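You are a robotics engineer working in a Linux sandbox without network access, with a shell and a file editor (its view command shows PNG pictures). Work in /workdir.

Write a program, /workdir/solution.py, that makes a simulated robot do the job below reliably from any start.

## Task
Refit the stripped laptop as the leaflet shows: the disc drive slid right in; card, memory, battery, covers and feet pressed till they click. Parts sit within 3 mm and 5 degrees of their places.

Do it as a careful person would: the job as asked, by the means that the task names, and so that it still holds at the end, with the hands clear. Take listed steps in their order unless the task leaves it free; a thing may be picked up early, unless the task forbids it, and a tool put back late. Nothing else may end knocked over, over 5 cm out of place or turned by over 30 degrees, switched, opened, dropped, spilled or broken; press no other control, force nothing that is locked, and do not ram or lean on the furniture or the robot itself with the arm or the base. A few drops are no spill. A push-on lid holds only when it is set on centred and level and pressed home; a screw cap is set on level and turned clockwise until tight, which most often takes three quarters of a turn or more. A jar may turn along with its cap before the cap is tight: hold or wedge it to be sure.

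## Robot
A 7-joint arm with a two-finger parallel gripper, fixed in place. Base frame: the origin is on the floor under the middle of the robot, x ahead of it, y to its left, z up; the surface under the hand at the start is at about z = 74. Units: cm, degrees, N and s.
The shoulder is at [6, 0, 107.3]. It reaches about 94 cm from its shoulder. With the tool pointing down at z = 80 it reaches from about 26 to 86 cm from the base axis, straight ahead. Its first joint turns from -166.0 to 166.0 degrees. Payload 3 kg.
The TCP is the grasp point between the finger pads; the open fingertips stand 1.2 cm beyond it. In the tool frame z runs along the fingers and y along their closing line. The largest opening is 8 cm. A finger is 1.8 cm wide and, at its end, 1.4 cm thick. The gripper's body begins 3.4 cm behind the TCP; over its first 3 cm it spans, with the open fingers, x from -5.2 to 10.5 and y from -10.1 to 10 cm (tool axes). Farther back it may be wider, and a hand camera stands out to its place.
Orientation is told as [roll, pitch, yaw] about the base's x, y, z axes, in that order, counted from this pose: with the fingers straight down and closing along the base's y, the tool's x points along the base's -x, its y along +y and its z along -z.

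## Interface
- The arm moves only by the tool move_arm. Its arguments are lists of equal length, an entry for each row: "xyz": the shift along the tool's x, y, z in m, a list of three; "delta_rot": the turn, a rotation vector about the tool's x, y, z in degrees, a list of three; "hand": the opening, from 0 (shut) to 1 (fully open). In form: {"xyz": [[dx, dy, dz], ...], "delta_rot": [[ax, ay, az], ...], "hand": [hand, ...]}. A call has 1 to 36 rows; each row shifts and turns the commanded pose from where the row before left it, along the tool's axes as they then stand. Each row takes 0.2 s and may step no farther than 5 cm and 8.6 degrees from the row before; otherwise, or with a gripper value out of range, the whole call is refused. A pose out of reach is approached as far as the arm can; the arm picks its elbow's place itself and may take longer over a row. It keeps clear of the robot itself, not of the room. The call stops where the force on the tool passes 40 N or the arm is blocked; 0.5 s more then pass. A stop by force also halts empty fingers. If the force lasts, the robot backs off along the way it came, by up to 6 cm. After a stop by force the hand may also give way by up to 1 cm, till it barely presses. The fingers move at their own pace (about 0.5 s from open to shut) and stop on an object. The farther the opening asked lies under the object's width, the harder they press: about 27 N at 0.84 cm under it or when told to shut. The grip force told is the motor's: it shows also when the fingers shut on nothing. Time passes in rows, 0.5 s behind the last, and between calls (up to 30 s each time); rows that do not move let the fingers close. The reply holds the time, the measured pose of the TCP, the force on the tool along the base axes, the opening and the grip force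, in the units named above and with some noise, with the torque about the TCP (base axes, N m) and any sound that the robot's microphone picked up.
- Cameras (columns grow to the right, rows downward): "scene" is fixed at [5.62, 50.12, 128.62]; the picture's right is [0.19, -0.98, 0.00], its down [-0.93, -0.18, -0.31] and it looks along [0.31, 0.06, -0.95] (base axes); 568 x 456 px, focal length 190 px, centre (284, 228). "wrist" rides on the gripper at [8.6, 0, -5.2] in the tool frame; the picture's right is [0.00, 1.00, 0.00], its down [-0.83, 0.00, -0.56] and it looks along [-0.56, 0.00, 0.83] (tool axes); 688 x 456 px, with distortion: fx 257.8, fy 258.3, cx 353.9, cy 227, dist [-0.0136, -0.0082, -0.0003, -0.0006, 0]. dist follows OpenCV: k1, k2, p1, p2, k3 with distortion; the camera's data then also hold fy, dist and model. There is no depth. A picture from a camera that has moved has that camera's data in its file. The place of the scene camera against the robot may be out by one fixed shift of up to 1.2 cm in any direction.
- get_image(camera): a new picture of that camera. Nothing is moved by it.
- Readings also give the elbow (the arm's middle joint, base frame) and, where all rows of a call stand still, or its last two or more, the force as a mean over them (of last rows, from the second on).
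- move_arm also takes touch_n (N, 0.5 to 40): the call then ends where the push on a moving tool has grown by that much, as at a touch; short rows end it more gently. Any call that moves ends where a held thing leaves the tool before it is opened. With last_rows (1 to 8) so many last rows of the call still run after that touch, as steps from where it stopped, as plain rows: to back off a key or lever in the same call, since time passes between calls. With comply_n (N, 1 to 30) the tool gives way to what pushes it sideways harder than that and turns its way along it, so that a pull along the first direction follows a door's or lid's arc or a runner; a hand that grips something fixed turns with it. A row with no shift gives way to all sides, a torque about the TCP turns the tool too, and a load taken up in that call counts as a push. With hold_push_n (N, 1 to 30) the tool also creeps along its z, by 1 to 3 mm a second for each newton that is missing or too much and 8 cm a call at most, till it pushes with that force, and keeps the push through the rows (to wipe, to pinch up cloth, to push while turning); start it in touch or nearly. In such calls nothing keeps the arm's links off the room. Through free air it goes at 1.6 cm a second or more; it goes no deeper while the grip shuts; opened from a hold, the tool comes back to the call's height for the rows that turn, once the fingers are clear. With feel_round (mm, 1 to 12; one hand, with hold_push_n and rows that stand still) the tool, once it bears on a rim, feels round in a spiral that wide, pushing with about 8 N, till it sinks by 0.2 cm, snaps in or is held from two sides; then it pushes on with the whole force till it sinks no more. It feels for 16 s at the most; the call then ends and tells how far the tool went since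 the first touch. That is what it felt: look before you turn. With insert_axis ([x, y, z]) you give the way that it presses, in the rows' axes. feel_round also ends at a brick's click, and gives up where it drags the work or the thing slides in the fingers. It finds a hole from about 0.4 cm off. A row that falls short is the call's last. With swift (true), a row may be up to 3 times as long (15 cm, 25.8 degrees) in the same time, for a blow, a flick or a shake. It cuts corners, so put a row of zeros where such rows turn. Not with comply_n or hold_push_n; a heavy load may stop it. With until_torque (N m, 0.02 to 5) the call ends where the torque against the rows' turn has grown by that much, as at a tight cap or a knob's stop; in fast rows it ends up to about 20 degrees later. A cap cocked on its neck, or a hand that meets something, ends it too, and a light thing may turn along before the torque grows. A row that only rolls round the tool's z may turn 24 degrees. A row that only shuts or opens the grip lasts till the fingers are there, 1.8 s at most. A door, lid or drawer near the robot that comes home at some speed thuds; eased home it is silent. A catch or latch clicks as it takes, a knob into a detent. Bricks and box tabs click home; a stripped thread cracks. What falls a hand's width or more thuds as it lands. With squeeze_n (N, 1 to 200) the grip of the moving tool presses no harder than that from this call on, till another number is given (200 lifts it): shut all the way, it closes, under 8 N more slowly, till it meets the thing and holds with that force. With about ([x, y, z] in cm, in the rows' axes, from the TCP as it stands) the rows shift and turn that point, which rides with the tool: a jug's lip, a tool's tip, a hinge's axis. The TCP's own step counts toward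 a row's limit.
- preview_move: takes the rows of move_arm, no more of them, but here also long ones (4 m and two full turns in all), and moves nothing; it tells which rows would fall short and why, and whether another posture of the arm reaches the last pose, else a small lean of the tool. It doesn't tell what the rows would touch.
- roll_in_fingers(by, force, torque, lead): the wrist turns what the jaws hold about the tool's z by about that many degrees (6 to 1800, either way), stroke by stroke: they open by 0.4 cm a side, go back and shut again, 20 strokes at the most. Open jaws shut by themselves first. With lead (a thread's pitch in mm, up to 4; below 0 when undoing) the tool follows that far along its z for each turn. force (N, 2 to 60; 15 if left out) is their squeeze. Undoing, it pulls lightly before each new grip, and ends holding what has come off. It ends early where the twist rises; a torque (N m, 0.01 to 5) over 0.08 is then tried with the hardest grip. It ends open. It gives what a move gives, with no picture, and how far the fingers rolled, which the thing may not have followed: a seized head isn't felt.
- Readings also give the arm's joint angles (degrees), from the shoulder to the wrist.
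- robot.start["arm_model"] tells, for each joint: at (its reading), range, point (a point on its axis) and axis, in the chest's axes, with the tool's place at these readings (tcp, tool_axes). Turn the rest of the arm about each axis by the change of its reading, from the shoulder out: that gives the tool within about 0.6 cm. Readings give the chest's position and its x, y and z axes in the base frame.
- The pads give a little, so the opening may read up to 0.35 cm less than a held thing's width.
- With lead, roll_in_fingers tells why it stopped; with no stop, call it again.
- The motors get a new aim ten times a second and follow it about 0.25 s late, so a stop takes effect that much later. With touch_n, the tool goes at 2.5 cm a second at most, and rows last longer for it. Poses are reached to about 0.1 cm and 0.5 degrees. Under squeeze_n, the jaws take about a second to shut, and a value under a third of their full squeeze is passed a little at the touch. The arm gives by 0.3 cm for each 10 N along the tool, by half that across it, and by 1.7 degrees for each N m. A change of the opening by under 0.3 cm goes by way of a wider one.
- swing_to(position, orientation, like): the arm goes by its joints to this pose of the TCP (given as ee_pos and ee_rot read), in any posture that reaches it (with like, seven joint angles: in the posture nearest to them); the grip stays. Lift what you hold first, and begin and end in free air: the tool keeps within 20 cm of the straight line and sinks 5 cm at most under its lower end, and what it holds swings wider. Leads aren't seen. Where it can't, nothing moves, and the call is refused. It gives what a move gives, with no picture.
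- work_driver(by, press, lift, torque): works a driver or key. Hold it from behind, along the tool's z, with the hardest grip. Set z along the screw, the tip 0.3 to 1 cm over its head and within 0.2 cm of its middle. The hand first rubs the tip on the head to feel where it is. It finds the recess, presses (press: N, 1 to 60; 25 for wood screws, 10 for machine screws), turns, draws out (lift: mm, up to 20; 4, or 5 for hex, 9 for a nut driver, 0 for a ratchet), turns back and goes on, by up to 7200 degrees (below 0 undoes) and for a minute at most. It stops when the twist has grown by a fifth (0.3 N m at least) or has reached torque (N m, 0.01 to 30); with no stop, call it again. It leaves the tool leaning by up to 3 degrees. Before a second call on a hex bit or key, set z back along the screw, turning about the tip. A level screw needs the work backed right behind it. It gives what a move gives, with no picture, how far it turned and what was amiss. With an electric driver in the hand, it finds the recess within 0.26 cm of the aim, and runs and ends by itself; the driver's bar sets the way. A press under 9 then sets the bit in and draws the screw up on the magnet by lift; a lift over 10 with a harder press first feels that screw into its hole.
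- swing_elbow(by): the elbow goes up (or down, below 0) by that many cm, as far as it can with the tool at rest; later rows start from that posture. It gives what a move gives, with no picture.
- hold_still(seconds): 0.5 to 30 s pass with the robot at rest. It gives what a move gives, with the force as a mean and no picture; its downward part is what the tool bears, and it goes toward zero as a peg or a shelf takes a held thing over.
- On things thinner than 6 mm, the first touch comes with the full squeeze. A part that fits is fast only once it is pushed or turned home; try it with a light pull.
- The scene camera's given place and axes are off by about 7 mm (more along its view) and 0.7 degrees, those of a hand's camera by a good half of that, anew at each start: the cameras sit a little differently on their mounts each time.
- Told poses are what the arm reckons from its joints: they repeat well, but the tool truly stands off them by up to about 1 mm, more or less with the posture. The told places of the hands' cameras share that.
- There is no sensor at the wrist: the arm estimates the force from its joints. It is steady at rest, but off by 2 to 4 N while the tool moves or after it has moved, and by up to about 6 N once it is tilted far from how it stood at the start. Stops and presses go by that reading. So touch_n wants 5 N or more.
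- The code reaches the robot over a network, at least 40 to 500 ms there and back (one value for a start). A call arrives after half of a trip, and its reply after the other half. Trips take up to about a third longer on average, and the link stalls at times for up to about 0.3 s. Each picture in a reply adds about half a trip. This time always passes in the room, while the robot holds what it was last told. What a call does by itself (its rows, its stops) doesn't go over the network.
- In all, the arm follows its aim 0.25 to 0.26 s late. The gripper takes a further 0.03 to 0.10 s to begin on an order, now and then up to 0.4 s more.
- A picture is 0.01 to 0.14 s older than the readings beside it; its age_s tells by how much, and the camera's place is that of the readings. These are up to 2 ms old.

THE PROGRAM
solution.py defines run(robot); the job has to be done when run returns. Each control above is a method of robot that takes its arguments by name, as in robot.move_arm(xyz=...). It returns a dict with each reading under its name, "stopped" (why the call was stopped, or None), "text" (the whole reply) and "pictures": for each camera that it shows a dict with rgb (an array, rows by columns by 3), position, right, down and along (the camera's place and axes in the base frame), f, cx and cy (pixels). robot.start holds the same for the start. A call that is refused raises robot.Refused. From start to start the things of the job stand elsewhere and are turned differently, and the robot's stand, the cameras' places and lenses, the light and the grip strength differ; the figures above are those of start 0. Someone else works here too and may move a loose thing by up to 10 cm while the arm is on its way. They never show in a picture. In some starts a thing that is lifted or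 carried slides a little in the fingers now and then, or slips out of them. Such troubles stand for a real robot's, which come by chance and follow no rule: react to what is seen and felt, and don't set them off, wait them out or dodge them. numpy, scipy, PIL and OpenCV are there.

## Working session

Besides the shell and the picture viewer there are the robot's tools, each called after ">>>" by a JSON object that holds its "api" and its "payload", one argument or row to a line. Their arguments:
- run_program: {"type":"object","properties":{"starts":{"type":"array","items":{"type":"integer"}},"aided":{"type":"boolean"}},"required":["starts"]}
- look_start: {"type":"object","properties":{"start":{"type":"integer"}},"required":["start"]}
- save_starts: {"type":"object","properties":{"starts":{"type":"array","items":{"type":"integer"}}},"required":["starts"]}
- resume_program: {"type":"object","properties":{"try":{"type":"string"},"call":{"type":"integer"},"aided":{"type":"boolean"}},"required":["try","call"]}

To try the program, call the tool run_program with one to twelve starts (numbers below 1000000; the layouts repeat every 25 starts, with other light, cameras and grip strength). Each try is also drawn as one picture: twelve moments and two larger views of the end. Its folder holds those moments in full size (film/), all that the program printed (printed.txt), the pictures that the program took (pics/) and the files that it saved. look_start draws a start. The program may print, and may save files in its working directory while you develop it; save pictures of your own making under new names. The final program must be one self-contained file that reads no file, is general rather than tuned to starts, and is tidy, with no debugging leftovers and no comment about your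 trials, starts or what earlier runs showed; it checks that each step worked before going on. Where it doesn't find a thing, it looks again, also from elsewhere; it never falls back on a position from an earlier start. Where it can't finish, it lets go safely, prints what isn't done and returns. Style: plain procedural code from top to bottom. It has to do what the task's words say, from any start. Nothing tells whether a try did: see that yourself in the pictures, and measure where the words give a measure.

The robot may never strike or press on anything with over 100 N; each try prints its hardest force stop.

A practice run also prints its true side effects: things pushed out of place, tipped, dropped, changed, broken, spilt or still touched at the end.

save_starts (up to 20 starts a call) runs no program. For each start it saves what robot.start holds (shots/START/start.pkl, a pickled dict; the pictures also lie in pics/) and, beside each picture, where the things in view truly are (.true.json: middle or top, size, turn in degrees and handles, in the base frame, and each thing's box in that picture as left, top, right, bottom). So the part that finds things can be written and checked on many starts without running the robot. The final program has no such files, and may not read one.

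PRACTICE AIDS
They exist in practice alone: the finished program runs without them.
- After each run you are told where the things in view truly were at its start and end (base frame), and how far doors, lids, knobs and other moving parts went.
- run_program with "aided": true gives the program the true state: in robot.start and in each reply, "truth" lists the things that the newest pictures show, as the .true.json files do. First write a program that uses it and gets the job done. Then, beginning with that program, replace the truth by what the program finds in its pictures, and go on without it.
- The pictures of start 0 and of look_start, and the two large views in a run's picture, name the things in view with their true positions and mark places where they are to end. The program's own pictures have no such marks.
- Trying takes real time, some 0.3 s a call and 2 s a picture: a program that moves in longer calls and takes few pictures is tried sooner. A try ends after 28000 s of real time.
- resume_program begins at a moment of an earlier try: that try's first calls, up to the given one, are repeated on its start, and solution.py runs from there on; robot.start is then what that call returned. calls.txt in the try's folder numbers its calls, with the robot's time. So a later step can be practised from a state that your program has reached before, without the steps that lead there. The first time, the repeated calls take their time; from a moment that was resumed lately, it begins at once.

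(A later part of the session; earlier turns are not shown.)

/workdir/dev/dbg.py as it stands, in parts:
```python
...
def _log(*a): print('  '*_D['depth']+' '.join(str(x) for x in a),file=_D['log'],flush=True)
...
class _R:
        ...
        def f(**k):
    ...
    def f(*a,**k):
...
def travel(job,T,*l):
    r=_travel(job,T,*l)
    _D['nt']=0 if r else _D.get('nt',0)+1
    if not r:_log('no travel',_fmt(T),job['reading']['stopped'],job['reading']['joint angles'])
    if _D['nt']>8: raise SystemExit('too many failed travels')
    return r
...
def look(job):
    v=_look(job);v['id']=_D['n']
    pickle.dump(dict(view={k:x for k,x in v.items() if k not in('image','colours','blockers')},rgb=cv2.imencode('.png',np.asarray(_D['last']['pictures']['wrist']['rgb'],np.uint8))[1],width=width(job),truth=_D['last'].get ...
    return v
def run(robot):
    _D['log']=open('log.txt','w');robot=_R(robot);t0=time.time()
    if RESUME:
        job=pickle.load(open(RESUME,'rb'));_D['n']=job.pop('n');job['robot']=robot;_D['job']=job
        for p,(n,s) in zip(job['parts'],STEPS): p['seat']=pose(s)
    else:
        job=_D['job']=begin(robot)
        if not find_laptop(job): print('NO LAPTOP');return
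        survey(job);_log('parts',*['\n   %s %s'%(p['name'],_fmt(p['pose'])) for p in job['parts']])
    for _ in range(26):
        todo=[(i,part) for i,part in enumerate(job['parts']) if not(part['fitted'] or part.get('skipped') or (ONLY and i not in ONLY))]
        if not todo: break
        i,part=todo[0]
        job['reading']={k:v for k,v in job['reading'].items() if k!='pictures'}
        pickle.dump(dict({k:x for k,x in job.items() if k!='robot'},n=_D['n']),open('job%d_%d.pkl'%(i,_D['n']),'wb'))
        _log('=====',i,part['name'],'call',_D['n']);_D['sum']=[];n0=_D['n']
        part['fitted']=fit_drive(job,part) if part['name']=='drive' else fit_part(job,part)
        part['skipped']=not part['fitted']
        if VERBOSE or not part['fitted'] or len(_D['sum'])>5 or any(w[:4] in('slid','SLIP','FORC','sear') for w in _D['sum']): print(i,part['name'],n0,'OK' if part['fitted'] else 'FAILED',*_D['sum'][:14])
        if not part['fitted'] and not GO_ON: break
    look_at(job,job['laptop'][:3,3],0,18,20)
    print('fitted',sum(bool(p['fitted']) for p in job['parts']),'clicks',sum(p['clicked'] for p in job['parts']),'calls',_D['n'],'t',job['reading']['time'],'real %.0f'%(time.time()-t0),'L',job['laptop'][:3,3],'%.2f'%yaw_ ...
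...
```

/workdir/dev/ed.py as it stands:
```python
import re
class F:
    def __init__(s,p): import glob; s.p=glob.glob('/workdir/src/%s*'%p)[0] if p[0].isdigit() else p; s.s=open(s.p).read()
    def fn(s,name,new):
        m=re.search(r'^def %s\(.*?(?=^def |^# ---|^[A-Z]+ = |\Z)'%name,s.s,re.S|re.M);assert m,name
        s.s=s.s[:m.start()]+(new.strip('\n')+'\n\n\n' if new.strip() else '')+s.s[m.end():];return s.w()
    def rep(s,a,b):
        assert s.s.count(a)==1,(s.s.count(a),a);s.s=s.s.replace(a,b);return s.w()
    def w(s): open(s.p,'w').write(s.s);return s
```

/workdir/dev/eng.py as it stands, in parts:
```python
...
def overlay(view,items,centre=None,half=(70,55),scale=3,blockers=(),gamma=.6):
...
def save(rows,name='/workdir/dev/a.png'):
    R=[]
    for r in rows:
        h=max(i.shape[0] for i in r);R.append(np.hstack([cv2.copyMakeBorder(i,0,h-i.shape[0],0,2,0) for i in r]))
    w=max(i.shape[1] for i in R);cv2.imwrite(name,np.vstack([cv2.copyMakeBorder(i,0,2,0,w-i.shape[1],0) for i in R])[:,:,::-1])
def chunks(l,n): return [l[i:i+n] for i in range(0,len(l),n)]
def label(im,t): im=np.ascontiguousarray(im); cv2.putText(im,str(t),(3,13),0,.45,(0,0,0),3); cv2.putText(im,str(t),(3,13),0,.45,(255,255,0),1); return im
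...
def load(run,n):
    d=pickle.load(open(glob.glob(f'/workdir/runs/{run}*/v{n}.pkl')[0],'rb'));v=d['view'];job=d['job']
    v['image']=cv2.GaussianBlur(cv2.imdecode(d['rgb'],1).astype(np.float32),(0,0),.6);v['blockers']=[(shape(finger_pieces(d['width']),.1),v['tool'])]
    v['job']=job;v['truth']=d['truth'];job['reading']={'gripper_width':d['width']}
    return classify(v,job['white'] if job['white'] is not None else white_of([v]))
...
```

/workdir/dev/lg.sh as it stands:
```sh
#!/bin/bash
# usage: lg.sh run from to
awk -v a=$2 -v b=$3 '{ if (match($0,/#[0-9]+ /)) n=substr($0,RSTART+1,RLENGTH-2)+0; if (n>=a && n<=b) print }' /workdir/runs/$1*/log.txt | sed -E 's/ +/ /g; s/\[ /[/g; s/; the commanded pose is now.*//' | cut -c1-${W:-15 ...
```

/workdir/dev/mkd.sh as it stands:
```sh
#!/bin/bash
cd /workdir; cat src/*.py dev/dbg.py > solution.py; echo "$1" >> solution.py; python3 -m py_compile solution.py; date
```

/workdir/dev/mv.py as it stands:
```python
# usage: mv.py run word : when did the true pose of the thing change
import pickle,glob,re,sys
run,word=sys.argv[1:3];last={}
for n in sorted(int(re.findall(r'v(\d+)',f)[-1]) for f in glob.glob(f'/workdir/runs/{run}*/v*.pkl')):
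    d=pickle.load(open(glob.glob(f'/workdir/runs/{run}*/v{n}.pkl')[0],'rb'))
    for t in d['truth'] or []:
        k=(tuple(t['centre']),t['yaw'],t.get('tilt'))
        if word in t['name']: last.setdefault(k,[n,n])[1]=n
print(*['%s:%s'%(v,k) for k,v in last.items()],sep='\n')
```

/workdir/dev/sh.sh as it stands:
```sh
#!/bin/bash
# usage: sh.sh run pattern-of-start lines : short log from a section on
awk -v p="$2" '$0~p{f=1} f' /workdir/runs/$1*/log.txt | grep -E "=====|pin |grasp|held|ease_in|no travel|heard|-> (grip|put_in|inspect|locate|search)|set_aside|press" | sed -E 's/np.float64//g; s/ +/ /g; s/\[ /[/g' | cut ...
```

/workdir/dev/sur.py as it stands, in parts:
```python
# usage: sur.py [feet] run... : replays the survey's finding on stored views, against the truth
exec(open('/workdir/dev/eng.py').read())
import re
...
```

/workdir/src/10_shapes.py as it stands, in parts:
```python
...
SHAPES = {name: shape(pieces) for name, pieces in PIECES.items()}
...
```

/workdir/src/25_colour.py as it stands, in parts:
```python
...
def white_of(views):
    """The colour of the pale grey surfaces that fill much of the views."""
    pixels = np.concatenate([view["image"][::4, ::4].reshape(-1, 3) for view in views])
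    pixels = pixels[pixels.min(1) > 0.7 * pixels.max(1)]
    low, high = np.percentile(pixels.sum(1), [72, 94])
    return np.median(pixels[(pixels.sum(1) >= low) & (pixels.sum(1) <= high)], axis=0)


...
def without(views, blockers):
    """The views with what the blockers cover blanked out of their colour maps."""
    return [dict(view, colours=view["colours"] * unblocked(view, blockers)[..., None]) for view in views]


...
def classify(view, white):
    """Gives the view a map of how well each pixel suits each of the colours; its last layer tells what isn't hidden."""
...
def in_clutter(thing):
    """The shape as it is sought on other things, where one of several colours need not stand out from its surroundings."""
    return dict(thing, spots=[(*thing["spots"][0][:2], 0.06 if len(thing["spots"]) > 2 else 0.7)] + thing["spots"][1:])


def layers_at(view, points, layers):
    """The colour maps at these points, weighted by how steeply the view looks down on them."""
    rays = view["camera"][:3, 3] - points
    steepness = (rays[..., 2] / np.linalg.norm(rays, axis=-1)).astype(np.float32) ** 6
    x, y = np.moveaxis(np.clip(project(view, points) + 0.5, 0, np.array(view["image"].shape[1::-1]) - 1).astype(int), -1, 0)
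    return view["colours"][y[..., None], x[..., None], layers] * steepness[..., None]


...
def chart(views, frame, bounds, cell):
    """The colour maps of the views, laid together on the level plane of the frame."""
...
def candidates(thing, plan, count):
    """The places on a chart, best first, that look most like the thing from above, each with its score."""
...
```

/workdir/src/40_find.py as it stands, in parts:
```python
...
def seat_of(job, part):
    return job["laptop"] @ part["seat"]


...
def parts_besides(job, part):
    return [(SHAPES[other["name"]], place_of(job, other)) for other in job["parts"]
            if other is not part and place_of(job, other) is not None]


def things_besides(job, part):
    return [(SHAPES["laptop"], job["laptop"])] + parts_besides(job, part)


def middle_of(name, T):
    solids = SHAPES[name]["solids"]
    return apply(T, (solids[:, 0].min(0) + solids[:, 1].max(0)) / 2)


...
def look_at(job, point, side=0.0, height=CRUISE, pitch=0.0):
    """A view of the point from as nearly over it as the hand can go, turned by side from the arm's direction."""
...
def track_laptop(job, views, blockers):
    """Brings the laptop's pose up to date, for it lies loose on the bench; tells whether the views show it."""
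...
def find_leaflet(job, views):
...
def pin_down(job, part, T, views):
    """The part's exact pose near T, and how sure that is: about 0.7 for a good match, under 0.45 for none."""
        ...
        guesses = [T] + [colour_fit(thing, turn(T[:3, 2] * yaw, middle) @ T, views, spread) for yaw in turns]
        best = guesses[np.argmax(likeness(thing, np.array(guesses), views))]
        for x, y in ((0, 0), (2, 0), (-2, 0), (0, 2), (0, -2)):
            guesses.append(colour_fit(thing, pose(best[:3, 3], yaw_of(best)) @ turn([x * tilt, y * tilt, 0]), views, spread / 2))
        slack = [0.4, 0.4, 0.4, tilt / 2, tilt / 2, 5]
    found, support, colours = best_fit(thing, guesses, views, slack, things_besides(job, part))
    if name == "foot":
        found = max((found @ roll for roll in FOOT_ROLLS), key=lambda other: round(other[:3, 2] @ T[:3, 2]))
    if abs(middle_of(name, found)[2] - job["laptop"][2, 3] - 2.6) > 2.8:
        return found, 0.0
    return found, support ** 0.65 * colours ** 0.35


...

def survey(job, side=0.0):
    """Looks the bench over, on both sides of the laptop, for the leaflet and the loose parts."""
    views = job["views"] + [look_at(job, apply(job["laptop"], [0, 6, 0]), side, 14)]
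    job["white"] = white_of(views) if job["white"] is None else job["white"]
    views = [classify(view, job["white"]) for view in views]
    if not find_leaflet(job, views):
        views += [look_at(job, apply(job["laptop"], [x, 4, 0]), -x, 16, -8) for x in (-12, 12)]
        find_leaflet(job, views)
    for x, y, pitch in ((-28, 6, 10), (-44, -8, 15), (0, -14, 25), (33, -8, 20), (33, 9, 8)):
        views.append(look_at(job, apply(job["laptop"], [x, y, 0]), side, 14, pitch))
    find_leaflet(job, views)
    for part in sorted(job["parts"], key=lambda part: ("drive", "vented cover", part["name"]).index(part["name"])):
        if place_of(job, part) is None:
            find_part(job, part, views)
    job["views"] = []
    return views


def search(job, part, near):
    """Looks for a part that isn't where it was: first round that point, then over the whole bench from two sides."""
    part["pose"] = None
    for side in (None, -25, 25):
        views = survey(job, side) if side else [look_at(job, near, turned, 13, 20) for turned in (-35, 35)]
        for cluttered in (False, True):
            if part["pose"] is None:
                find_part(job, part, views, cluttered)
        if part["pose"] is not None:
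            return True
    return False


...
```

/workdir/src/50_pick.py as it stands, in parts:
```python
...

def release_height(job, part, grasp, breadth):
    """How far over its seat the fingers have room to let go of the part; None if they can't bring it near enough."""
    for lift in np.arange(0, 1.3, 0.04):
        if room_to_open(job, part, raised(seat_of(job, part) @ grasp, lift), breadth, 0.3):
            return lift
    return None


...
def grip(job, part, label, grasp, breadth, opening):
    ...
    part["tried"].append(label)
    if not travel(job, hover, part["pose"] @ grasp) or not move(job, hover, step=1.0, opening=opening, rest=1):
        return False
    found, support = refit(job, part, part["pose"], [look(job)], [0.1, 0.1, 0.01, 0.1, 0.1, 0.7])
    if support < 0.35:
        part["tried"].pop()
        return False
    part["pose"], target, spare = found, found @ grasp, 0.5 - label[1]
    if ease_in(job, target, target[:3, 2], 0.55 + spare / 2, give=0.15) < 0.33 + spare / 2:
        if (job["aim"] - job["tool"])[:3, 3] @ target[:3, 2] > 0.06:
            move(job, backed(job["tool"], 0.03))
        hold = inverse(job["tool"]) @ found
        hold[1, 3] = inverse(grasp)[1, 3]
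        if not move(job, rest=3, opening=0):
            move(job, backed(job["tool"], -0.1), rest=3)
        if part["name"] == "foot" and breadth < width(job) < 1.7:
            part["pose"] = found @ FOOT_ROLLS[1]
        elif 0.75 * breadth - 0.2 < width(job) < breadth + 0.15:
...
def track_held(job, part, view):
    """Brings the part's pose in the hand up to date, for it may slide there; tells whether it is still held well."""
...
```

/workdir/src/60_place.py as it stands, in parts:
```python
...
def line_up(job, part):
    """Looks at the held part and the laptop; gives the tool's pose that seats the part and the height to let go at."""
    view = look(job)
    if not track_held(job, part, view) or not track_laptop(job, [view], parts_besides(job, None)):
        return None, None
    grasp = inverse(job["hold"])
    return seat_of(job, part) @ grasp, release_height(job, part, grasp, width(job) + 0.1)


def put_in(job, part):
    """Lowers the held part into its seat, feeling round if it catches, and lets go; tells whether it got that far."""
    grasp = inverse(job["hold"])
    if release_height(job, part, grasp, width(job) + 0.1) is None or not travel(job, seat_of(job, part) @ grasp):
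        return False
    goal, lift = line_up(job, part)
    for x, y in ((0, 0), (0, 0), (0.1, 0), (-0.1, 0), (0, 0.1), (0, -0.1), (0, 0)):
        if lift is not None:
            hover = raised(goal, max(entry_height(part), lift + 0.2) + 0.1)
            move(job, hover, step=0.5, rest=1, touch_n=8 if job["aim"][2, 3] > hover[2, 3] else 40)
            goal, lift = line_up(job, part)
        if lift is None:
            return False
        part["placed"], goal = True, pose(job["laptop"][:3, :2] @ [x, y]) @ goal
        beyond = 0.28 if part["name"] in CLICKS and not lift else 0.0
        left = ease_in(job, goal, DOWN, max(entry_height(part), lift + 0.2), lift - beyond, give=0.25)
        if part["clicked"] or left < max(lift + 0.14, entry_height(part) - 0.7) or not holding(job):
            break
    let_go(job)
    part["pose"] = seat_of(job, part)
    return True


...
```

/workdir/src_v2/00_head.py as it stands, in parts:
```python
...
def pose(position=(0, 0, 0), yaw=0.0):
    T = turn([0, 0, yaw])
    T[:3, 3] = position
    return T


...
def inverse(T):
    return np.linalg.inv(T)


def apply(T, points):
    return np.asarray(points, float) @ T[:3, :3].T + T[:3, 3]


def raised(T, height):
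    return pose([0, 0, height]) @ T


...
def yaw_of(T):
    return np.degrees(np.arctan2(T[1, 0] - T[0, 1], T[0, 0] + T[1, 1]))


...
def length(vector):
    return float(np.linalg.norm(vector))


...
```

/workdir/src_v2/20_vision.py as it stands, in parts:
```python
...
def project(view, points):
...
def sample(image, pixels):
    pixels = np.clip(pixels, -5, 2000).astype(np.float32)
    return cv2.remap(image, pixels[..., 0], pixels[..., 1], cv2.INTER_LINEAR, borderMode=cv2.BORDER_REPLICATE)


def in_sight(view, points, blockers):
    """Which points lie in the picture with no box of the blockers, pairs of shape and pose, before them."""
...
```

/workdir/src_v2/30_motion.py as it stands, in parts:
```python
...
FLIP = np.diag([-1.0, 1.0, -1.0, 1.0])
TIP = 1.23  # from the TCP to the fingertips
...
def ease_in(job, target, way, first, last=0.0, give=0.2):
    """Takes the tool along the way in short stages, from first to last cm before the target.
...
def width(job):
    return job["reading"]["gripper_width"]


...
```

```bash
cd /workdir && dev/sh.sh 030_start105 "===== 11" 32; W=130 dev/lg.sh 030_start105 634 643
```

```text
===== 11 foot call 537
 pin foot ([23.49 28.07 -0.16 -0.17 -0.1 168.48],0.66) (v542,v547)
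-> locate True
grasp ((0, (0.0)), '[23.7 28.02 1.82 -0.17 -10.1 168.5 ]', 3.2, 'lift', (0.0))
 ease_in [23.64 28.04 1.83 -0.17 -10.1 168.32] ((0.8),) left -0.01
-> grip True
held [-0.02 -0.03 -1.98 -0.08 9.07 0. ] yaw 0.1 s 0.74 at [23.33 28.14 1.79 -0.13 -1.23 168.5 ] v562 True
 held [-0.04 -0.04 -1.98 -0.12 9.58 0. ] yaw 0.3 s 0.36 at [13.48 8.78 5.42 -0.01 0.57 0.49] v567 True
 held [-0.03 0.01 -1.98 -0.09 10.27 0. ] yaw 0.1 s 0.54 at [13.53 8.82 3.64 0.06 0.56 0.1 ] v569 True
 ease_in [13.17 8.79 4.68 0.09 -10.27 -0.1 ] (0.8, (-0.28)) left 0.28
 held [-0.03 0.01 -1.98 -0.06 10.38 0. ] yaw 0.0 s 0.55 at [13.49 8.79 3.61 -0.2 0.27 -0.05] v578 True
 ease_in [13.17 8.79 4.68 0.06 -10.38 -0.04] (0.8, (-0.28)) left 0.31
 held [0.01 -0.01 -1.99 -0.06 11.99 -0. ] yaw 0.1 s 0.53 at [13.55 8.81 3.66 0.17 1.6 0.05] v585 True
 ease_in [13.17 8.81 4.66 0.06 -11.99 -0.08] (0.8, (-0.28)) left 0.25
 held [0.02 -0.01 -1.99 -0.06 12.04 0. ] yaw 0.1 s 0.55 at [13.68 8.8 3.67 0.2 0. 0. ] v594 True
 ease_in [12.97 8.81 4.66 0.06 -12.04 -0.09] (0.8, (-0.28)) left 0.39
 held [0.03 -0.02 -1.99 -0.06 12.5 -0. ] yaw 0.1 s 0.53 at [13.45 8.79 3.69 0.19 0.46 -0.12] v601 True
 ease_in [13.04 8.92 4.66 0.06 -12.5 -0.12] (0.8, (-0.28)) left 0.38
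 held [0.03 -0.02 -1.99 -0.07 12.53 -0. ] yaw 0.1 s 0.43 at [13.57 8.92 3.63 -0.11 0.1 -0.15] v610 True
 ease_in [13.04 8.72 4.66 0.07 -12.53 -0.13] (0.8, (-0.28)) left 0.36
 held [0.03 -0.02 -1.99 -0.09 12.66 -0. ] yaw 0.2 s 0.51 at [13.52 8.74 3.71 -0.1 0.22 -0.09] v619 True
 ease_in [13.04 8.82 4.66 0.09 -12.66 -0.2 ] (0.8, (-0.28)) left 0.37
-> put_in True
 pin foot ([13.34 8.8 3.02 -0.03 -0.04 176.67],0.42) (v632,v635)
-> inspect [-0.24 0.11 0.06 1.08 9.71 -1.56]
press foot 0.45
 #641 mo t898 [13.28 8.93 5.46 0.1 0.1 0.03] F [-1.9 0. 1.8] w 0.02 ('heard', 'snap') ('stopped in row 2', 'the force on the tool 
 ease_in [13.26 8.91 5.52 0. 0. 0. ] ((0.5598250792796051), -0.45, 0.45) left -0.06
-> press None
===== 12 foot call 642
 pin foot ([3.61 21.25 -0.01 -0.24 -0.21 124.75],0.71) (v646,v651)
-> locate True
 #634 mo t886 [13.51 8.75 7.51 0.2 0. 129.37] F [-2.2 1.1 -0.3] w 7.95
 laptop [34.75 33.79 73.95] -45.63 s 0.81 (v632,v635) True
 pin foot ([13.34 8.8 3.02 -0.03 -0.04 176.67],0.42) (v632,v635)
 -> refit ([13.26 8.91 2.78 0.95 9.73 -1.56],0.59)
 -> refit ([13.23 8.86 2.94 1.28 8.7 -1.02],0.61)
 -> refit ([13.38 8.83 3.15 0.89 1.59 1.37],0.35)
 -> refit ([13.55 8.81 2.94 19.63 1.55 0.17],0.26)
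 -> refit ([13.52 8.72 2.82 -18.25 2.17 -0.99],0.21)
 -> refit ([13.46 8.88 2.84 2.27 11.7 -3.47],0.50)
 -> refit ([13.44 8.84 2.96 1.7 -7.42 -0.2 ],0.32)
 -> refit ([13.26 8.83 2.96 -1.39 -7.5 174.21],0.62)
-> inspect [-0.24 0.11 0.06 1.08 9.71 -1.56]
press foot 0.45
 #637 mo t893 [13.45 8.81 7.51 0.3 -0. 0.03] F [-1.8 0.1 1.1] w 0.0
 #638 mo t894 [13.28 8.94 6.11 0.3 -0. 0.03] F [-2.5 0.8 2. ] w 0.0
 #639 mo t895 [13.26 8.95 5.94 0.3 -0. 0.03] F [-2.5 -0. 4.1] w 0.0
 #640 mo t896 [13.28 8.97 5.91 0.3 0.1 0.03] F [-2. -1.1 7.2] w 0.0
 #641 mo t898 [13.28 8.93 5.46 0.1 0.1 0.03] F [-1.9 0. 1.8] w 0.02 ('heard', 'snap') ('stopped in row 2', 'the force on the tool 
 ease_in [13.26 8.91 5.52 0. 0. 0. ] (np.float64(0.5598250792796051), -0.45, 0.45) left -0.06
 #642 mo t900 [13.27 8.94 7.99 0.1 0.1 0.03] F [-0.4 1.6 -0.2] w 0.0
-> press None
===== 12 foot call 642
locate foot
```

```bash
cd /workdir && cat dev/sur.py; cat > /tmp/a.py <<'E'
exec(open('/workdir/dev/eng.py').read())
import re
ns=sorted(int(re.findall(r'v(\d+)',f)[-1]) for f in glob.glob('/workdir/runs/030_start108/v*.pkl'))
a=[];b=[]
for n in [n for n in ns if n<40]:
    v=load('030_start108',n);p=np.array([58.7,1.7,74.8])
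    if in_sight(v,p[None],[])[0]:
        a.append(label(overlay(v,[],p,half=(50,40),scale=3,gamma=1),n))
        b.append(overlay(dict(v,image=np.repeat(v['colours'][...,8:9],3,2).astype(np.float32)),[],p,half=(50,40),scale=3,gamma=1))
save([a[-4:],b[-4:]])
E
python3 /tmp/a.py
```

```text
# usage: sur.py [feet] run... : replays the survey's finding on stored views, against the truth
exec(open('/workdir/dev/eng.py').read())
import re
from multiprocessing import Pool
KEY={'processor':'processor','fan':'fan','heat pipe':'heat','card':'wireless','memory':'memory','disk':'solid','drive':'disc drive','vented cover':'vented','plain cover':'plain','battery':'battery','foot':'foot'}
def one(run):
    cv2.setNumThreads(1)
    ns=sorted(int(re.findall(r'v(\d+)',f)[-1]) for f in glob.glob(f'/workdir/runs/{run}/v*.pkl'))
    job=pickle.load(open(sorted(glob.glob(f'/workdir/runs/{run}/job*_*'),key=lambda f:int(f[:-4].split('_')[-1]))[0],'rb'))
    V=[load(run,n) for n in ns if n<=job['n']][1:];T=[]
    for v in V: v['camera']=v['tool']@job['mount'];classify(v,job['white']);T+=v['truth'] or []
    o=[run];t0=time.time()
    for p in job['parts']:
        if p['name']=='foot' or not FEET: p['pose']=None
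    for p in sorted(job["parts"], key=lambda part: ("drive", "vented cover", part["name"]).index(part["name"])):
        if p['name']=='foot' or not FEET:
            cnt[0]=0;s=find_part(job,p,V)
            if p['pose'] is None: o.append(p['name']+' NONE');continue
            d=min([length(middle_of(p['name'],p['pose'])[:2]-t['centre'][:2]) for t in T if KEY[p['name']] in t['name']],default=-1)
            if FEET or d>1 or d<0 or s<.55: o.append('%s %s s%.2f n%d %s'%(p['name'],rel(job,p['pose'])[:2].round(0),s,cnt[0],'WRONG' if d>1 else '?' if d<0 else 'ok'))
    return ' | '.join(o)+' %.0fs'%(time.time()-t0)
FEET=sys.argv[1]=='feet';cnt=[0];_p=pin_down
def pin_down(*a): cnt[0]+=1;return _p(*a)
with Pool(2) as P:
    for r in P.imap(one,sys.argv[1+FEET:]): print(r,flush=True)
```

View /workdir/dev/a.png

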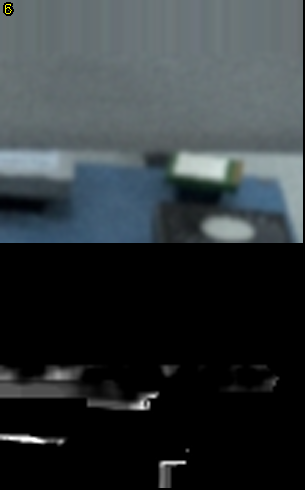

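```bash
cd /workdir && cat > dev/cov.py <<'E'
# coverage of the survey views on the bench plane
exec(open('/workdir/dev/eng.py').read())
import re
ims=[]
for run in sys.argv[1:]:
    ns=sorted(int(re.findall(r'v(\d+)',f)[-1]) for f in glob.glob(f'/workdir/runs/{run}/v*.pkl'))
    job=pickle.load(open(sorted(glob.glob(f'/workdir/runs/{run}/job*_*'),key=lambda f:int(f[:-4].split('_')[-1]))[0],'rb'))
    V=[load(run,n) for n in ns if n<=job['n']][1:]
    x,y=np.meshgrid(np.arange(-66,56,.2),np.arange(42,-24,-.2));P=apply(job['laptop'],np.stack([x,y,0*x+1],-1))
    best=np.zeros(x.shape);im=np.zeros(x.shape+(3,),np.uint8);im[:]=(255,0,0)
    for v in V:
        v['camera']=v['tool']@job['mount'];w=layers_at(v,P,np.array([-1]))[...,0]/255
        m=w>np.maximum(best,.03);im[m]=sample(v['image'],project(v,P))[m];best=np.maximum(best,w)
    ims.append(label(im,run))
save(chunks(ims,2))
E
python3 dev/cov.py 030_start108 030_start117 030_start101 030_start105
```

```text
(no output)
```

View /workdir/dev/a.png

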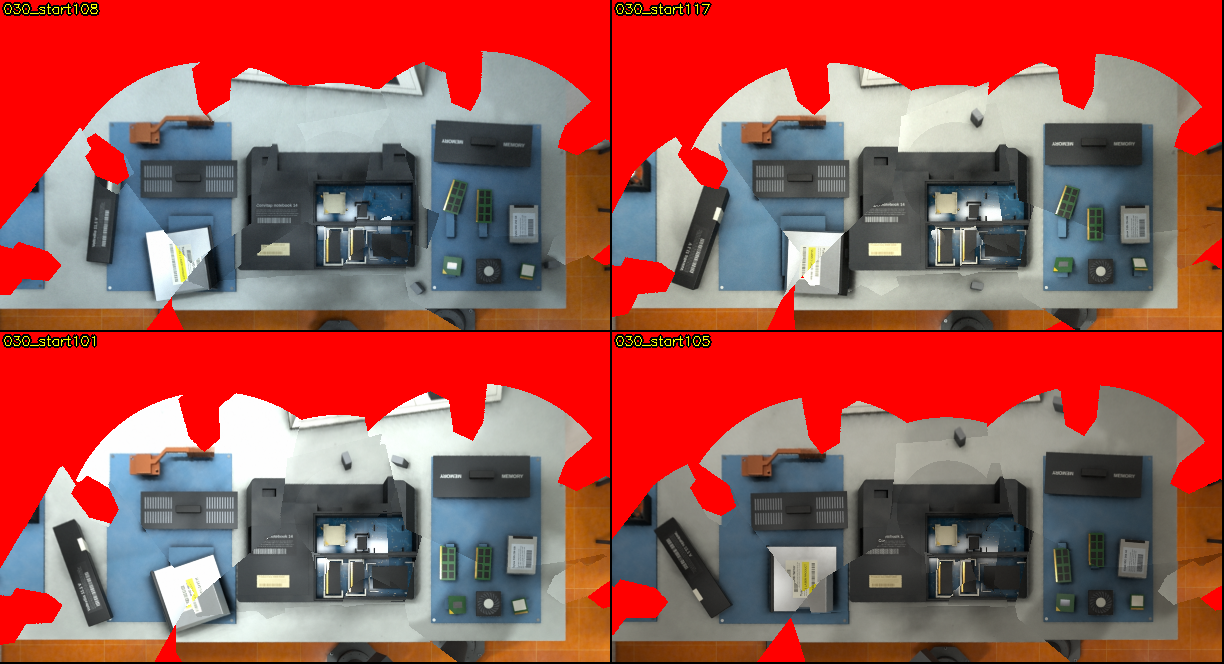

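```bash
cd /workdir && dev/sh.sh 030_start109 "===== 0" 12; dev/sh.sh 030_start110 "===== 0" 11; dev/sh.sh 030_start117 "===== 0" 18; W=150 dev/lg.sh 030_start117 72 79; python3 dev/mv.py 030_start117 processor | head -5
```

```text
===== 0 processor call 36
 pin processor ([24.52 -12.09 1.33 0.35 0.4 -2.04],0.84) (v40,v43)
-> locate True
grasp ((0, (0.0)), '[24.53 -12.1 2.09 -0.35 -0.4 177.96]', 5.3, 'lift', (0.56))
 ease_in [24.52 -12.09 2.09 -0.34 -0.4 177.82] ((0.8),) left 0.04
-> grip True
held [0.04 0.01 -0.79 0.4 -0.28 -0. ] yaw 179.6 s 0.75 at [24.5 -12.13 3.32 0.19 0.88 -2.62] v55 True
-> put_in False
set_aside processor
 ease_in [-9.67 -0.5 4.49 -0.4 0.28 -179.58] (0.55,) left -0.02
-> set_aside None
 pin processor ([-9.66 -0.44 3.22 0.22 0.32 0.72],0.87) (v67,v70)
===== 0 processor call 37
 pin processor ([24.46 -11.79 1.33 -0.14 0.58 -7.44],0.82) (v41,v44)
-> locate True
grasp ((0, (0.0)), '[24.47 -11.78 2.09 0.14 -0.58 172.56]', 5.3, 'lift', (0.56))
 ease_in [24.47 -11.8 2.08 0.14 -0.57 172.49] ((0.8),) left -0.01
-> grip True
held [0.14 0. -0.74 -0.1 -0.26 0. ] yaw 179.6 s 0.68 at [24.42 -11.81 3.32 -0.06 0.59 -7.81] v57 True
 held [0.14 0.02 -0.74 -0.03 0.13 -0. ] yaw 179.4 s 0.75 at [0.93 1.2 5.29 -0.11 -0.44 -0.27] v60 True
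-> put_in False
set_aside processor
 ease_in [-9.56 -0.48 4.46 0.03 -0.13 -179.43] (0.55,) left 0.01
===== 0 processor call 37
 pin processor ([24.29 -10.91 1.21 -32.22 0.09 -0.1 ],0.88) (v41,v44)
-> locate True
grasp ((1, (0.0)), '[24.29 -10.62 2.08 0.09 22.22 89.89]', 5.3, 'lift', (0.8))
-> grip False
 pin processor ([24.41 -8.19 1.13 17.41 -22.45 -47.21],0.22) (v53,v56)
 pin processor ([24.52 -7.86 0.27 1.3 0.83 -0.35],0.86) (v60,v63)
 -> search True
 pin processor ([24.5 -7.84 0.3 0.1 0.06 -0.18],0.88) (v67,v70)
-> locate True
grasp ((0, (0.5)), '[24.5 -7.84 1.56 -0.1 -0.06 179.82]', 5.3, 'lift', (0.08))
 ease_in [24.48 -7.85 1.56 -0.09 -0.06 179.87] ((0.55),) left 1.01
-> grip False
 pin processor ([24.49 -7.84 0.33 0.11 0.34 -0.03],0.88) (v82,v85)
-> locate True
grasp ((1, (0.5)), '[24.5 -7.84 1.59 0.34 -0.11 89.97]', 5.3, 'lift', (0.28))
 ease_in [24.51 -7.84 1.59 0.34 -0.1 89.9 ] ((0.55),) left 0.04
-> grip True
 #73 mo t138 [24.48 -7.87 6.08 0.02 -0.11 179.56] F [-1. 0.8 0.6] w 8.0
 #74 mo t140 [24.5 -7.84 4.03 0.12 -0.11 179.56] F [-0.8 1.2 2.1] w 5.3
 -> refit ([24.48 -7.85 0.3 0.09 0.06 -0.13],0.87)
 #76 mo t142 [24.46 -7.88 2.57 0.12 -0.11 179.56] F [-0.7 -0.1 1.1] w 5.3 ('stopped in row 4', 'the force on the tool passed its limit at 40 N (the re
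 ease_in [24.48 -7.85 1.56 -0.09 -0.06 179.87] (np.float64(0.55),) left 1.01
 #77 mo t144 [24.49 -7.88 4.97 0.12 -0.11 179.66] F [-0.9 1.9 -0. ] w 5.3
-> grip False
locate processor
 #78 mo t145 [25.73 -4.54 7.46 0.22 -0.11 179.66] F [-1.7 0.8 0.1] w 5.3
[2, 44]:((32.7, -10.3, 75.3), -90.0, 32)
[48, 90]:((35.6, -10.5, 74.5), -90.0, 0)
[96, 96]:((35.6, -10.5, 76.5), -90.0, 0)
[100, 100]:((44.7, 13.2, 78.9), -90.0, 1)
[102, 102]:((44.7, 13.2, 77.0), -90.0, 1)
```

```bash
cd /workdir && W=230 dev/lg.sh 030_start102 372 378; W=230 dev/lg.sh 030_start109 358 362; W=230 dev/lg.sh 030_start110 362 367
```

```text
 #372 mo t658 [-29.65 -8.98 3.99 0.1 2.9 124.24] F [3.8 -1.6 12.9] w 8.0
 #373 mo t659 [-29.69 -8.95 3.99 0.1 2.8 124.24] F [4.8 -2.1 17.6] w 8.0
 ease_in [-29.67 -9.02 4. -0. 3. 124.39] (0.3, -0.6) left -0.01
 #374 mo t667 [-27.9 -10.36 3.99 0.3 2.7 75.94] F [1.9 -3.7 15.3] w 7.98
 #375 mo t670 [-27.89 -8.56 4.02 0.3 2.8 66.94] F [-1.1 0.9 1.3] w 8.0 ('stopped in row 7', 'the force on the tool passed its limit at 40 N (the readings are from after the stop); the commanded pose is n')
 #376 mo t677 [-26.61 -6.84 4.05 0.3 2.9 30.04] F [-0.3 0.2 1.2] w 8.0 ('stopped in row 32', 'the force on the tool passed its limit at 40 N (the readings are from after the stop); the commanded pose is n')
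 #377 mo t682 [-25.38 -3.93 4.02 0.3 2.9 30.04] F [0.1 1.5 14.4] w 8.0
 #378 mo t684 [-25.46 -3.82 6.03 0.3 2.9 30.14] F [-0.7 -0.3 0.9] w 8.0
-> line_up_drive True
locate drive
 #358 mo t501 [-25.35 -7.85 4.01 -0.1 2.5 58.26] F [3.3 -3.2 13. ] w 8.0
 ease_in [-25.32 -7.93 4.02 0. 3. 58.23] (0.3, -0.6) left -0.02
 #359 mo t509 [-27.15 -8.48 4.04 -0.1 3. 99.66] F [1.9 -3.6 10.3] w 7.98
 #360 mo t513 [-26.7 -8.67 4.05 0. 3. 125.75] F [0.6 -0.6 0.7] w 8.0 ('stopped in row 18', 'the force on the tool passed its limit at 40 N (the readings are from after the stop); the commanded pose is n')
 #361 mo t519 [-24.21 -4. 4.03 -0. 2.6 150.15] F [-0.7 -5.4 11.2] w 7.98
 #362 mo t521 [-24.2 -3.95 5.94 -0. 2.6 150.15] F [0.3 0.9 -0.1] w 8.0
-> line_up_drive True
locate drive
 #362 mo t521 [-30.1 -10.84 4.01 -0.1 2.9 28.51] F [2.8 -3.9 13.3] w 8.0
 ease_in [-30.06 -10.82 4.01 -0. 3. 28.4 ] (0.3, -0.6) left -0.01
 #363 mo t529 [-27.97 -8.89 4.01 -0. 2.4 75.41] F [0.5 3.7 10.3] w 8.0
 #364 mo t530 [-27.96 -10.34 4. -0.1 2.5 81.31] F [-0.9 0.6 1.6] w 8.0 ('stopped in row 6', 'the force on the tool passed its limit at 40 N (the readings are from after the stop); the commanded pose is n')
 #365 mo t538 [-25.06 -5.63 4.03 -0. 2.5 120.21] F [-2. -5. 14.4] w 8.0
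 #366 mo t539 [-24.63 -4.42 4. -0. 2.6 120.21] F [-3. -5. 14.3] w 8.0
 #367 mo t541 [-24.69 -4.42 5.96 -0. 2.7 120.21] F [-1.2 0.8 -0.7] w 8.0
-> line_up_drive True
locate drive
```

```bash
cd /workdir && cat > /tmp/e.py <<'E'
exec(open('dev/ed.py').read())
f=F('40')
f.rep('''def things_besides(job, part):''','''def twins_of(job, part):
    return [(thing, T) for thing, T in parts_besides(job, part) if thing is SHAPES[part["name"]]]


def things_besides(job, part):''')
f.rep('''    if abs(middle_of(name, found)[2] - job["laptop"][2, 3] - 2.6) > 2.8:
        return found, 0.0
''','''    middle = middle_of(name, found)
    taken = any(length((middle - middle_of(name, twin))[:2]) < 1.3 for _, twin in twins_of(job, part))
    if taken or not -0.2 < middle[2] - job["laptop"][2, 3] < 5.4:
        return found, 0.0
''')
f.fn('find_part','''
def find_part(job, part, views, cluttered=False, best=0.45):
    """Seeks the part in the views: on the free bench, leaving out what other things account for, or else on top of them.

    It takes a find that is surer than the best so far, and tells how sure the best is then.
    """
    name, thing = part["name"], in_clutter(SHAPES[part["name"]]) if cluttered else SHAPES[part["name"]]
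    known = [] if job["leaflet"] is None else [(SHAPES["leaflet"], job["leaflet"])]
    unexplained = without(views, known + (twins_of(job, part) if cluttered else things_besides(job, part)))
    roughs = []
    for height in (1.8, 3.0) if cluttered else (0.2 if name in ("foot", "battery") else 1.2,):
        plan = chart(unexplained, raised(job["laptop"], height + thing["spots"][0][0][0, 2]), (-66, 56, -24, 42), 0.3)
        roughs += candidates(thing, plan, 16 if name == "foot" else 5)
    for score, rough in sorted(roughs, key=lambda rough: -rough[0]):
        if score > 0.25 and best < 0.68:
            found, sure = pin_down(job, part, rough, views)
            sure -= 0.05 * cluttered + 0.15 * sum(length(middle_of(name, found) - point) < 1.0 for point in part["not at"])
            if sure > best:
                part["pose"], best = found, sure
    return best
''')
f.fn('survey','''
def survey(job, side=0.0):
    """Looks the bench over, on all sides of the laptop, and finds the leaflet on the way; gives the views."""
    views = job.pop("views", []) + [look_at(job, apply(job["laptop"], [0, 6, 0]), side, 14)]
    job["white"] = white_of(views) if job["white"] is None else job["white"]
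    views = [classify(view, job["white"]) for view in views]
    if not find_leaflet(job, views) and job["leaflet"] is None:
        views += [look_at(job, apply(job["laptop"], [x, 4, 0]), -x, 16, -8) for x in (-12, 12)]
        find_leaflet(job, views)
    for x, y, pitch in ((-28, 6, 10), (-44, -8, 15), (0, -14, 25), (30, -10, 20), (41, -4, 20), (33, 9, 8)):
        views.append(look_at(job, apply(job["laptop"], [x, y, 0]), side, 14, pitch))
    find_leaflet(job, views)
    return views


def find_parts(job):
    """Finds the loose parts; first those large ones whose markings could pass for small parts."""
    views = survey(job)
    for part in sorted(job["parts"], key=lambda part: ("drive", "vented cover", part["name"]).index(part["name"])):
        find_part(job, part, views)
''')
f.fn('search','''
def search(job, part, near):
    """Looks for a part that isn't where it was: first round that point, then over the whole bench from two sides."""
    part["pose"], sure = None, 0.42
    for side in (None, -25, 25):
        views = survey(job, side) if side else [look_at(job, near, turned, 13, 20) for turned in (-35, 35)]
        for cluttered in (False, True):
            sure = find_part(job, part, views, cluttered, sure)
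            if sure > 0.57:
                return True
    return part["pose"] is not None
''')
F('90').rep('    survey(job)\n','    find_parts(job)\n')
F('dev/dbg.py').rep("survey(job);_log('parts'","find_parts(job);_log('parts'")
f=F('50')
f.rep('''def release_height(job, part, grasp, breadth):''','''def release_height(job, part, grasp, breadth, margin=0.3):''').rep('lift), breadth, 0.3):','lift), breadth, margin):')
f.rep('''    if ease_in(job, target, target[:3, 2], 0.55 + spare / 2, give=0.15) < 0.33 + spare / 2:
''','''    among_stands = min(2.2, job["laptop"][2, 3] + 1.7 + TIP - target[2, 3])
    if ease_in(job, target, target[:3, 2], max(0.55 + spare / 2, among_stands), give=0.15) < 0.33 + spare / 2:
''')
f=F('60')
f.fn('line_up','''
def seating(job, part):
    """The tool's pose that seats the held part, and the height over it at which the fingers can let go, if any."""
    grasp = inverse(job["hold"])
    return seat_of(job, part) @ grasp, release_height(job, part, grasp, width(job), 0.25)


def line_up(job, part):
    """Looks at the held part and the laptop together, and gives the seating that follows from that."""
    view = look(job)
    if not track_held(job, part, view) or not track_laptop(job, [view], parts_besides(job, None)):
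        return None, None
    return seating(job, part)
''')
f.rep('''    grasp = inverse(job["hold"])
    if release_height(job, part, grasp, width(job) + 0.1) is None or not travel(job, seat_of(job, part) @ grasp):
        return False
''','''    goal, lift = seating(job, part)
    if lift is None or not travel(job, goal):
        return False
''').rep('((0, 0), (0, 0), (0.1, 0), (-0.1, 0), (0, 0.1), (0, -0.1), (0, 0))','((0, 0), (0, 0), (0.12, 0), (-0.12, 0), (0, 0.1), (0, -0.1), (0.25, 0), (-0.25, 0), (0, 0))').rep('pose(job["laptop"][:3, :2] @ [x, y]) @ goal','pose(pose(yaw=yaw_of(goal @ FLIP))[:3, :2] @ [x, y]) @ goal')
E
python3 /tmp/e.py; W=120 dev/lg.sh 030_start105 569 600 | grep -v laptop | head -40; python3 dev/mv.py 030_start105 foot | sed -n 1,14p
```

```text
 #570 mo t821 [13.21 8.82 5.51 -0.1 -10.1 -0.11] F [-1.6 -0.1 1.4] w 1.31
 #571 mo t822 [13.21 8.81 5.52 -0.1 -10.1 -0.11] F [-1.8 -0.2 1.4] w 1.31
 #572 mo t823 [13.14 8.71 5.42 -0.1 -10.1 -0.11] F [-1.4 -0. 1.2] w 1.31
 #573 mo t824 [13.16 8.75 5.49 -0.1 -10.1 -0.11] F [-1.9 0.2 0.9] w 1.31
 #574 mo t825 [13.18 8.76 5.2 -0.1 -10.1 -0.11] F [-1.9 -0.1 1. ] w 1.31
 #575 mo t826 [13.19 8.76 4.98 -0.1 -10.1 -0.11] F [-2.2 -1.1 3.5] w 1.31
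 #576 mo t827 [13.18 8.83 4.96 0. -10. -0.1 ] F [-1.8 -1.4 7.4] w 1.31
 ease_in [13.17 8.79 4.68 0.09 -10.27 -0.1 ] (0.8, np.float64(-0.28)) left 0.28
 #577 mo t828 [13.17 8.79 5.57 -0.1 -10.1 -0.11] F [-1.6 -0. 1.1] w 1.31
 held [-0.03 0.01 -1.98 -0.06 10.38 0. ] yaw 0.0 s 0.55 at [13.49 8.79 3.61 -0.2 0.27 -0.05] v578 True
 #579 mo t830 [13.19 8.76 5.55 0.3 -10.4 -0.09] F [-2.6 0.2 1.4] w 1.31
 #580 mo t830 [13.14 8.81 5.44 0.3 -10.4 -0.09] F [-2. -0.2 1.3] w 1.31
 #581 mo t832 [13.13 8.81 5.23 0.3 -10.4 -0.09] F [-2. 0.1 0.7] w 1.31
 #582 mo t833 [13.18 8.81 5.01 0.4 -10.3 -0.09] F [-3.2 0.2 3.4] w 1.31
 #583 mo t834 [13.19 8.86 4.99 0.4 -10.3 -0.09] F [-2.4 -1.4 8.6] w 1.31
 ease_in [13.17 8.79 4.68 0.06 -10.38 -0.04] (0.8, np.float64(-0.28)) left 0.31
 #584 mo t835 [13.18 8.81 5.61 0.3 -10.4 -0.09] F [-2.9 0.2 0.3] w 1.31
 held [0.01 -0.01 -1.99 -0.06 11.99 -0. ] yaw 0.1 s 0.53 at [13.55 8.81 3.66 0.17 1.6 0.05] v585 True
 #586 mo t836 [13.25 8.88 5.52 0.3 -12. -0.14] F [-2.6 -0.1 1.2] w 1.31
 #587 mo t837 [13.22 8.73 5.51 0.3 -12. -0.14] F [-2.5 0.5 1.3] w 1.31
 #588 mo t838 [13.13 8.8 5.4 0.3 -12. -0.14] F [-2.5 0.3 1.3] w 1.31
 #589 mo t839 [13.2 8.88 5.52 0.3 -12. -0.14] F [-2.1 -0. 1.4] w 1.31
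 #590 mo t840 [13.2 8.87 5.24 0.3 -12. -0.14] F [-2.3 0.1 1.2] w 1.31
 #591 mo t841 [13.2 8.88 5.04 0.3 -12. -0.14] F [-2. -0.2 1. ] w 1.31
 #592 mo t842 [13.24 8.88 4.91 0.49 -12. -0.22] F [0.4 -0.3 6.6] w 1.31
 ease_in [13.17 8.81 4.66 0.06 -11.99 -0.08] (0.8, np.float64(-0.28)) left 0.25
 #593 mo t843 [13.25 8.81 5.61 0.3 -12. -0.14] F [-2.3 0.4 0.2] w 1.31
 held [0.02 -0.01 -1.99 -0.06 12.04 0. ] yaw 0.1 s 0.55 at [13.68 8.8 3.67 0.2 0. 0. ] v594 True
 #595 mo t845 [13.01 8.77 5.46 0.3 -12. -0.29] F [-2.3 0.7 0.3] w 1.31
 #596 mo t846 [12.99 8.79 5.47 0.3 -12. -0.29] F [-2.1 0.3 0.5] w 1.31
 #597 mo t847 [12.93 8.85 5.21 0.3 -12. -0.29] F [-2.1 0.5 0.2] w 1.31
 #598 mo t848 [12.92 8.83 5.08 0.3 -12. -0.29] F [-2.3 0.3 1.1] w 1.31
 #599 mo t849 [12.91 8.87 5.05 0.39 -11.9 -0.28] F [-2.4 -1.3 6.4] w 1.31
 ease_in [12.97 8.81 4.66 0.06 -12.04 -0.09] (0.8, np.float64(-0.28)) left 0.39
 #600 mo t850 [13.01 8.8 5.63 0.3 -12. -0.29] F [-2.5 -0.2 -0.4] w 1.31
 held [0.03 -0.02 -1.99 -0.06 12.5 -0. ] yaw 0.1 s 0.53 at [13.45 8.79 3.69 0.19 0.46 -0.12] v601 True
[3, 656]:((52.5, 46.1, 74.8), -103.0, 0)
[3, 552]:((71.2, 36.5, 74.8), 122.0, 0)
[562, 562]:((71.2, 36.6, 76.7), 122.0, 0)
[567, 567]:((50.4, 30.4, 80.3), -46.0, 1)
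[569, 585]:((50.4, 30.5, 78.6), -46.0, 0)
[578, 578]:((50.3, 30.5, 78.5), -46.0, 0)
[594, 594]:((50.4, 30.5, 78.6), -46.0, 2)
[601, 619]:((50.3, 30.6, 78.6), -45.0, 2)
[610, 610]:((50.4, 30.6, 78.5), -45.0, 2)
[632, 635]:((50.4, 30.5, 77.7), -46.0, 15)
[646, 683]:((50.5, 30.4, 77.5), -45.0, 0)
[663, 663]:((52.5, 46.2, 76.8), -100.0, 0)
[667, 667]:((31.6, 49.7, 80.5), -45.0, 2)
[669, 669]:((31.5, 49.6, 78.5), -45.0, 3)
```

```bash
cd /workdir && dev/mkd.sh "LIMIT=3000;GO_ON=False;VERBOSE=False"; sed -i 's/len(_D\[.sum.\])>5/len(_D["sum"])>(7 if part["name"]=="battery" else 5)/' dev/dbg.py; dev/mkd.sh "LIMIT=3000;GO_ON=False;VERBOSE=False"; python3 -m pyflakes solution.py 2>&1 | head
```

```text
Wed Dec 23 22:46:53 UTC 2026
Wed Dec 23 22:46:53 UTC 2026
python3.13: No module named pyflakes
```

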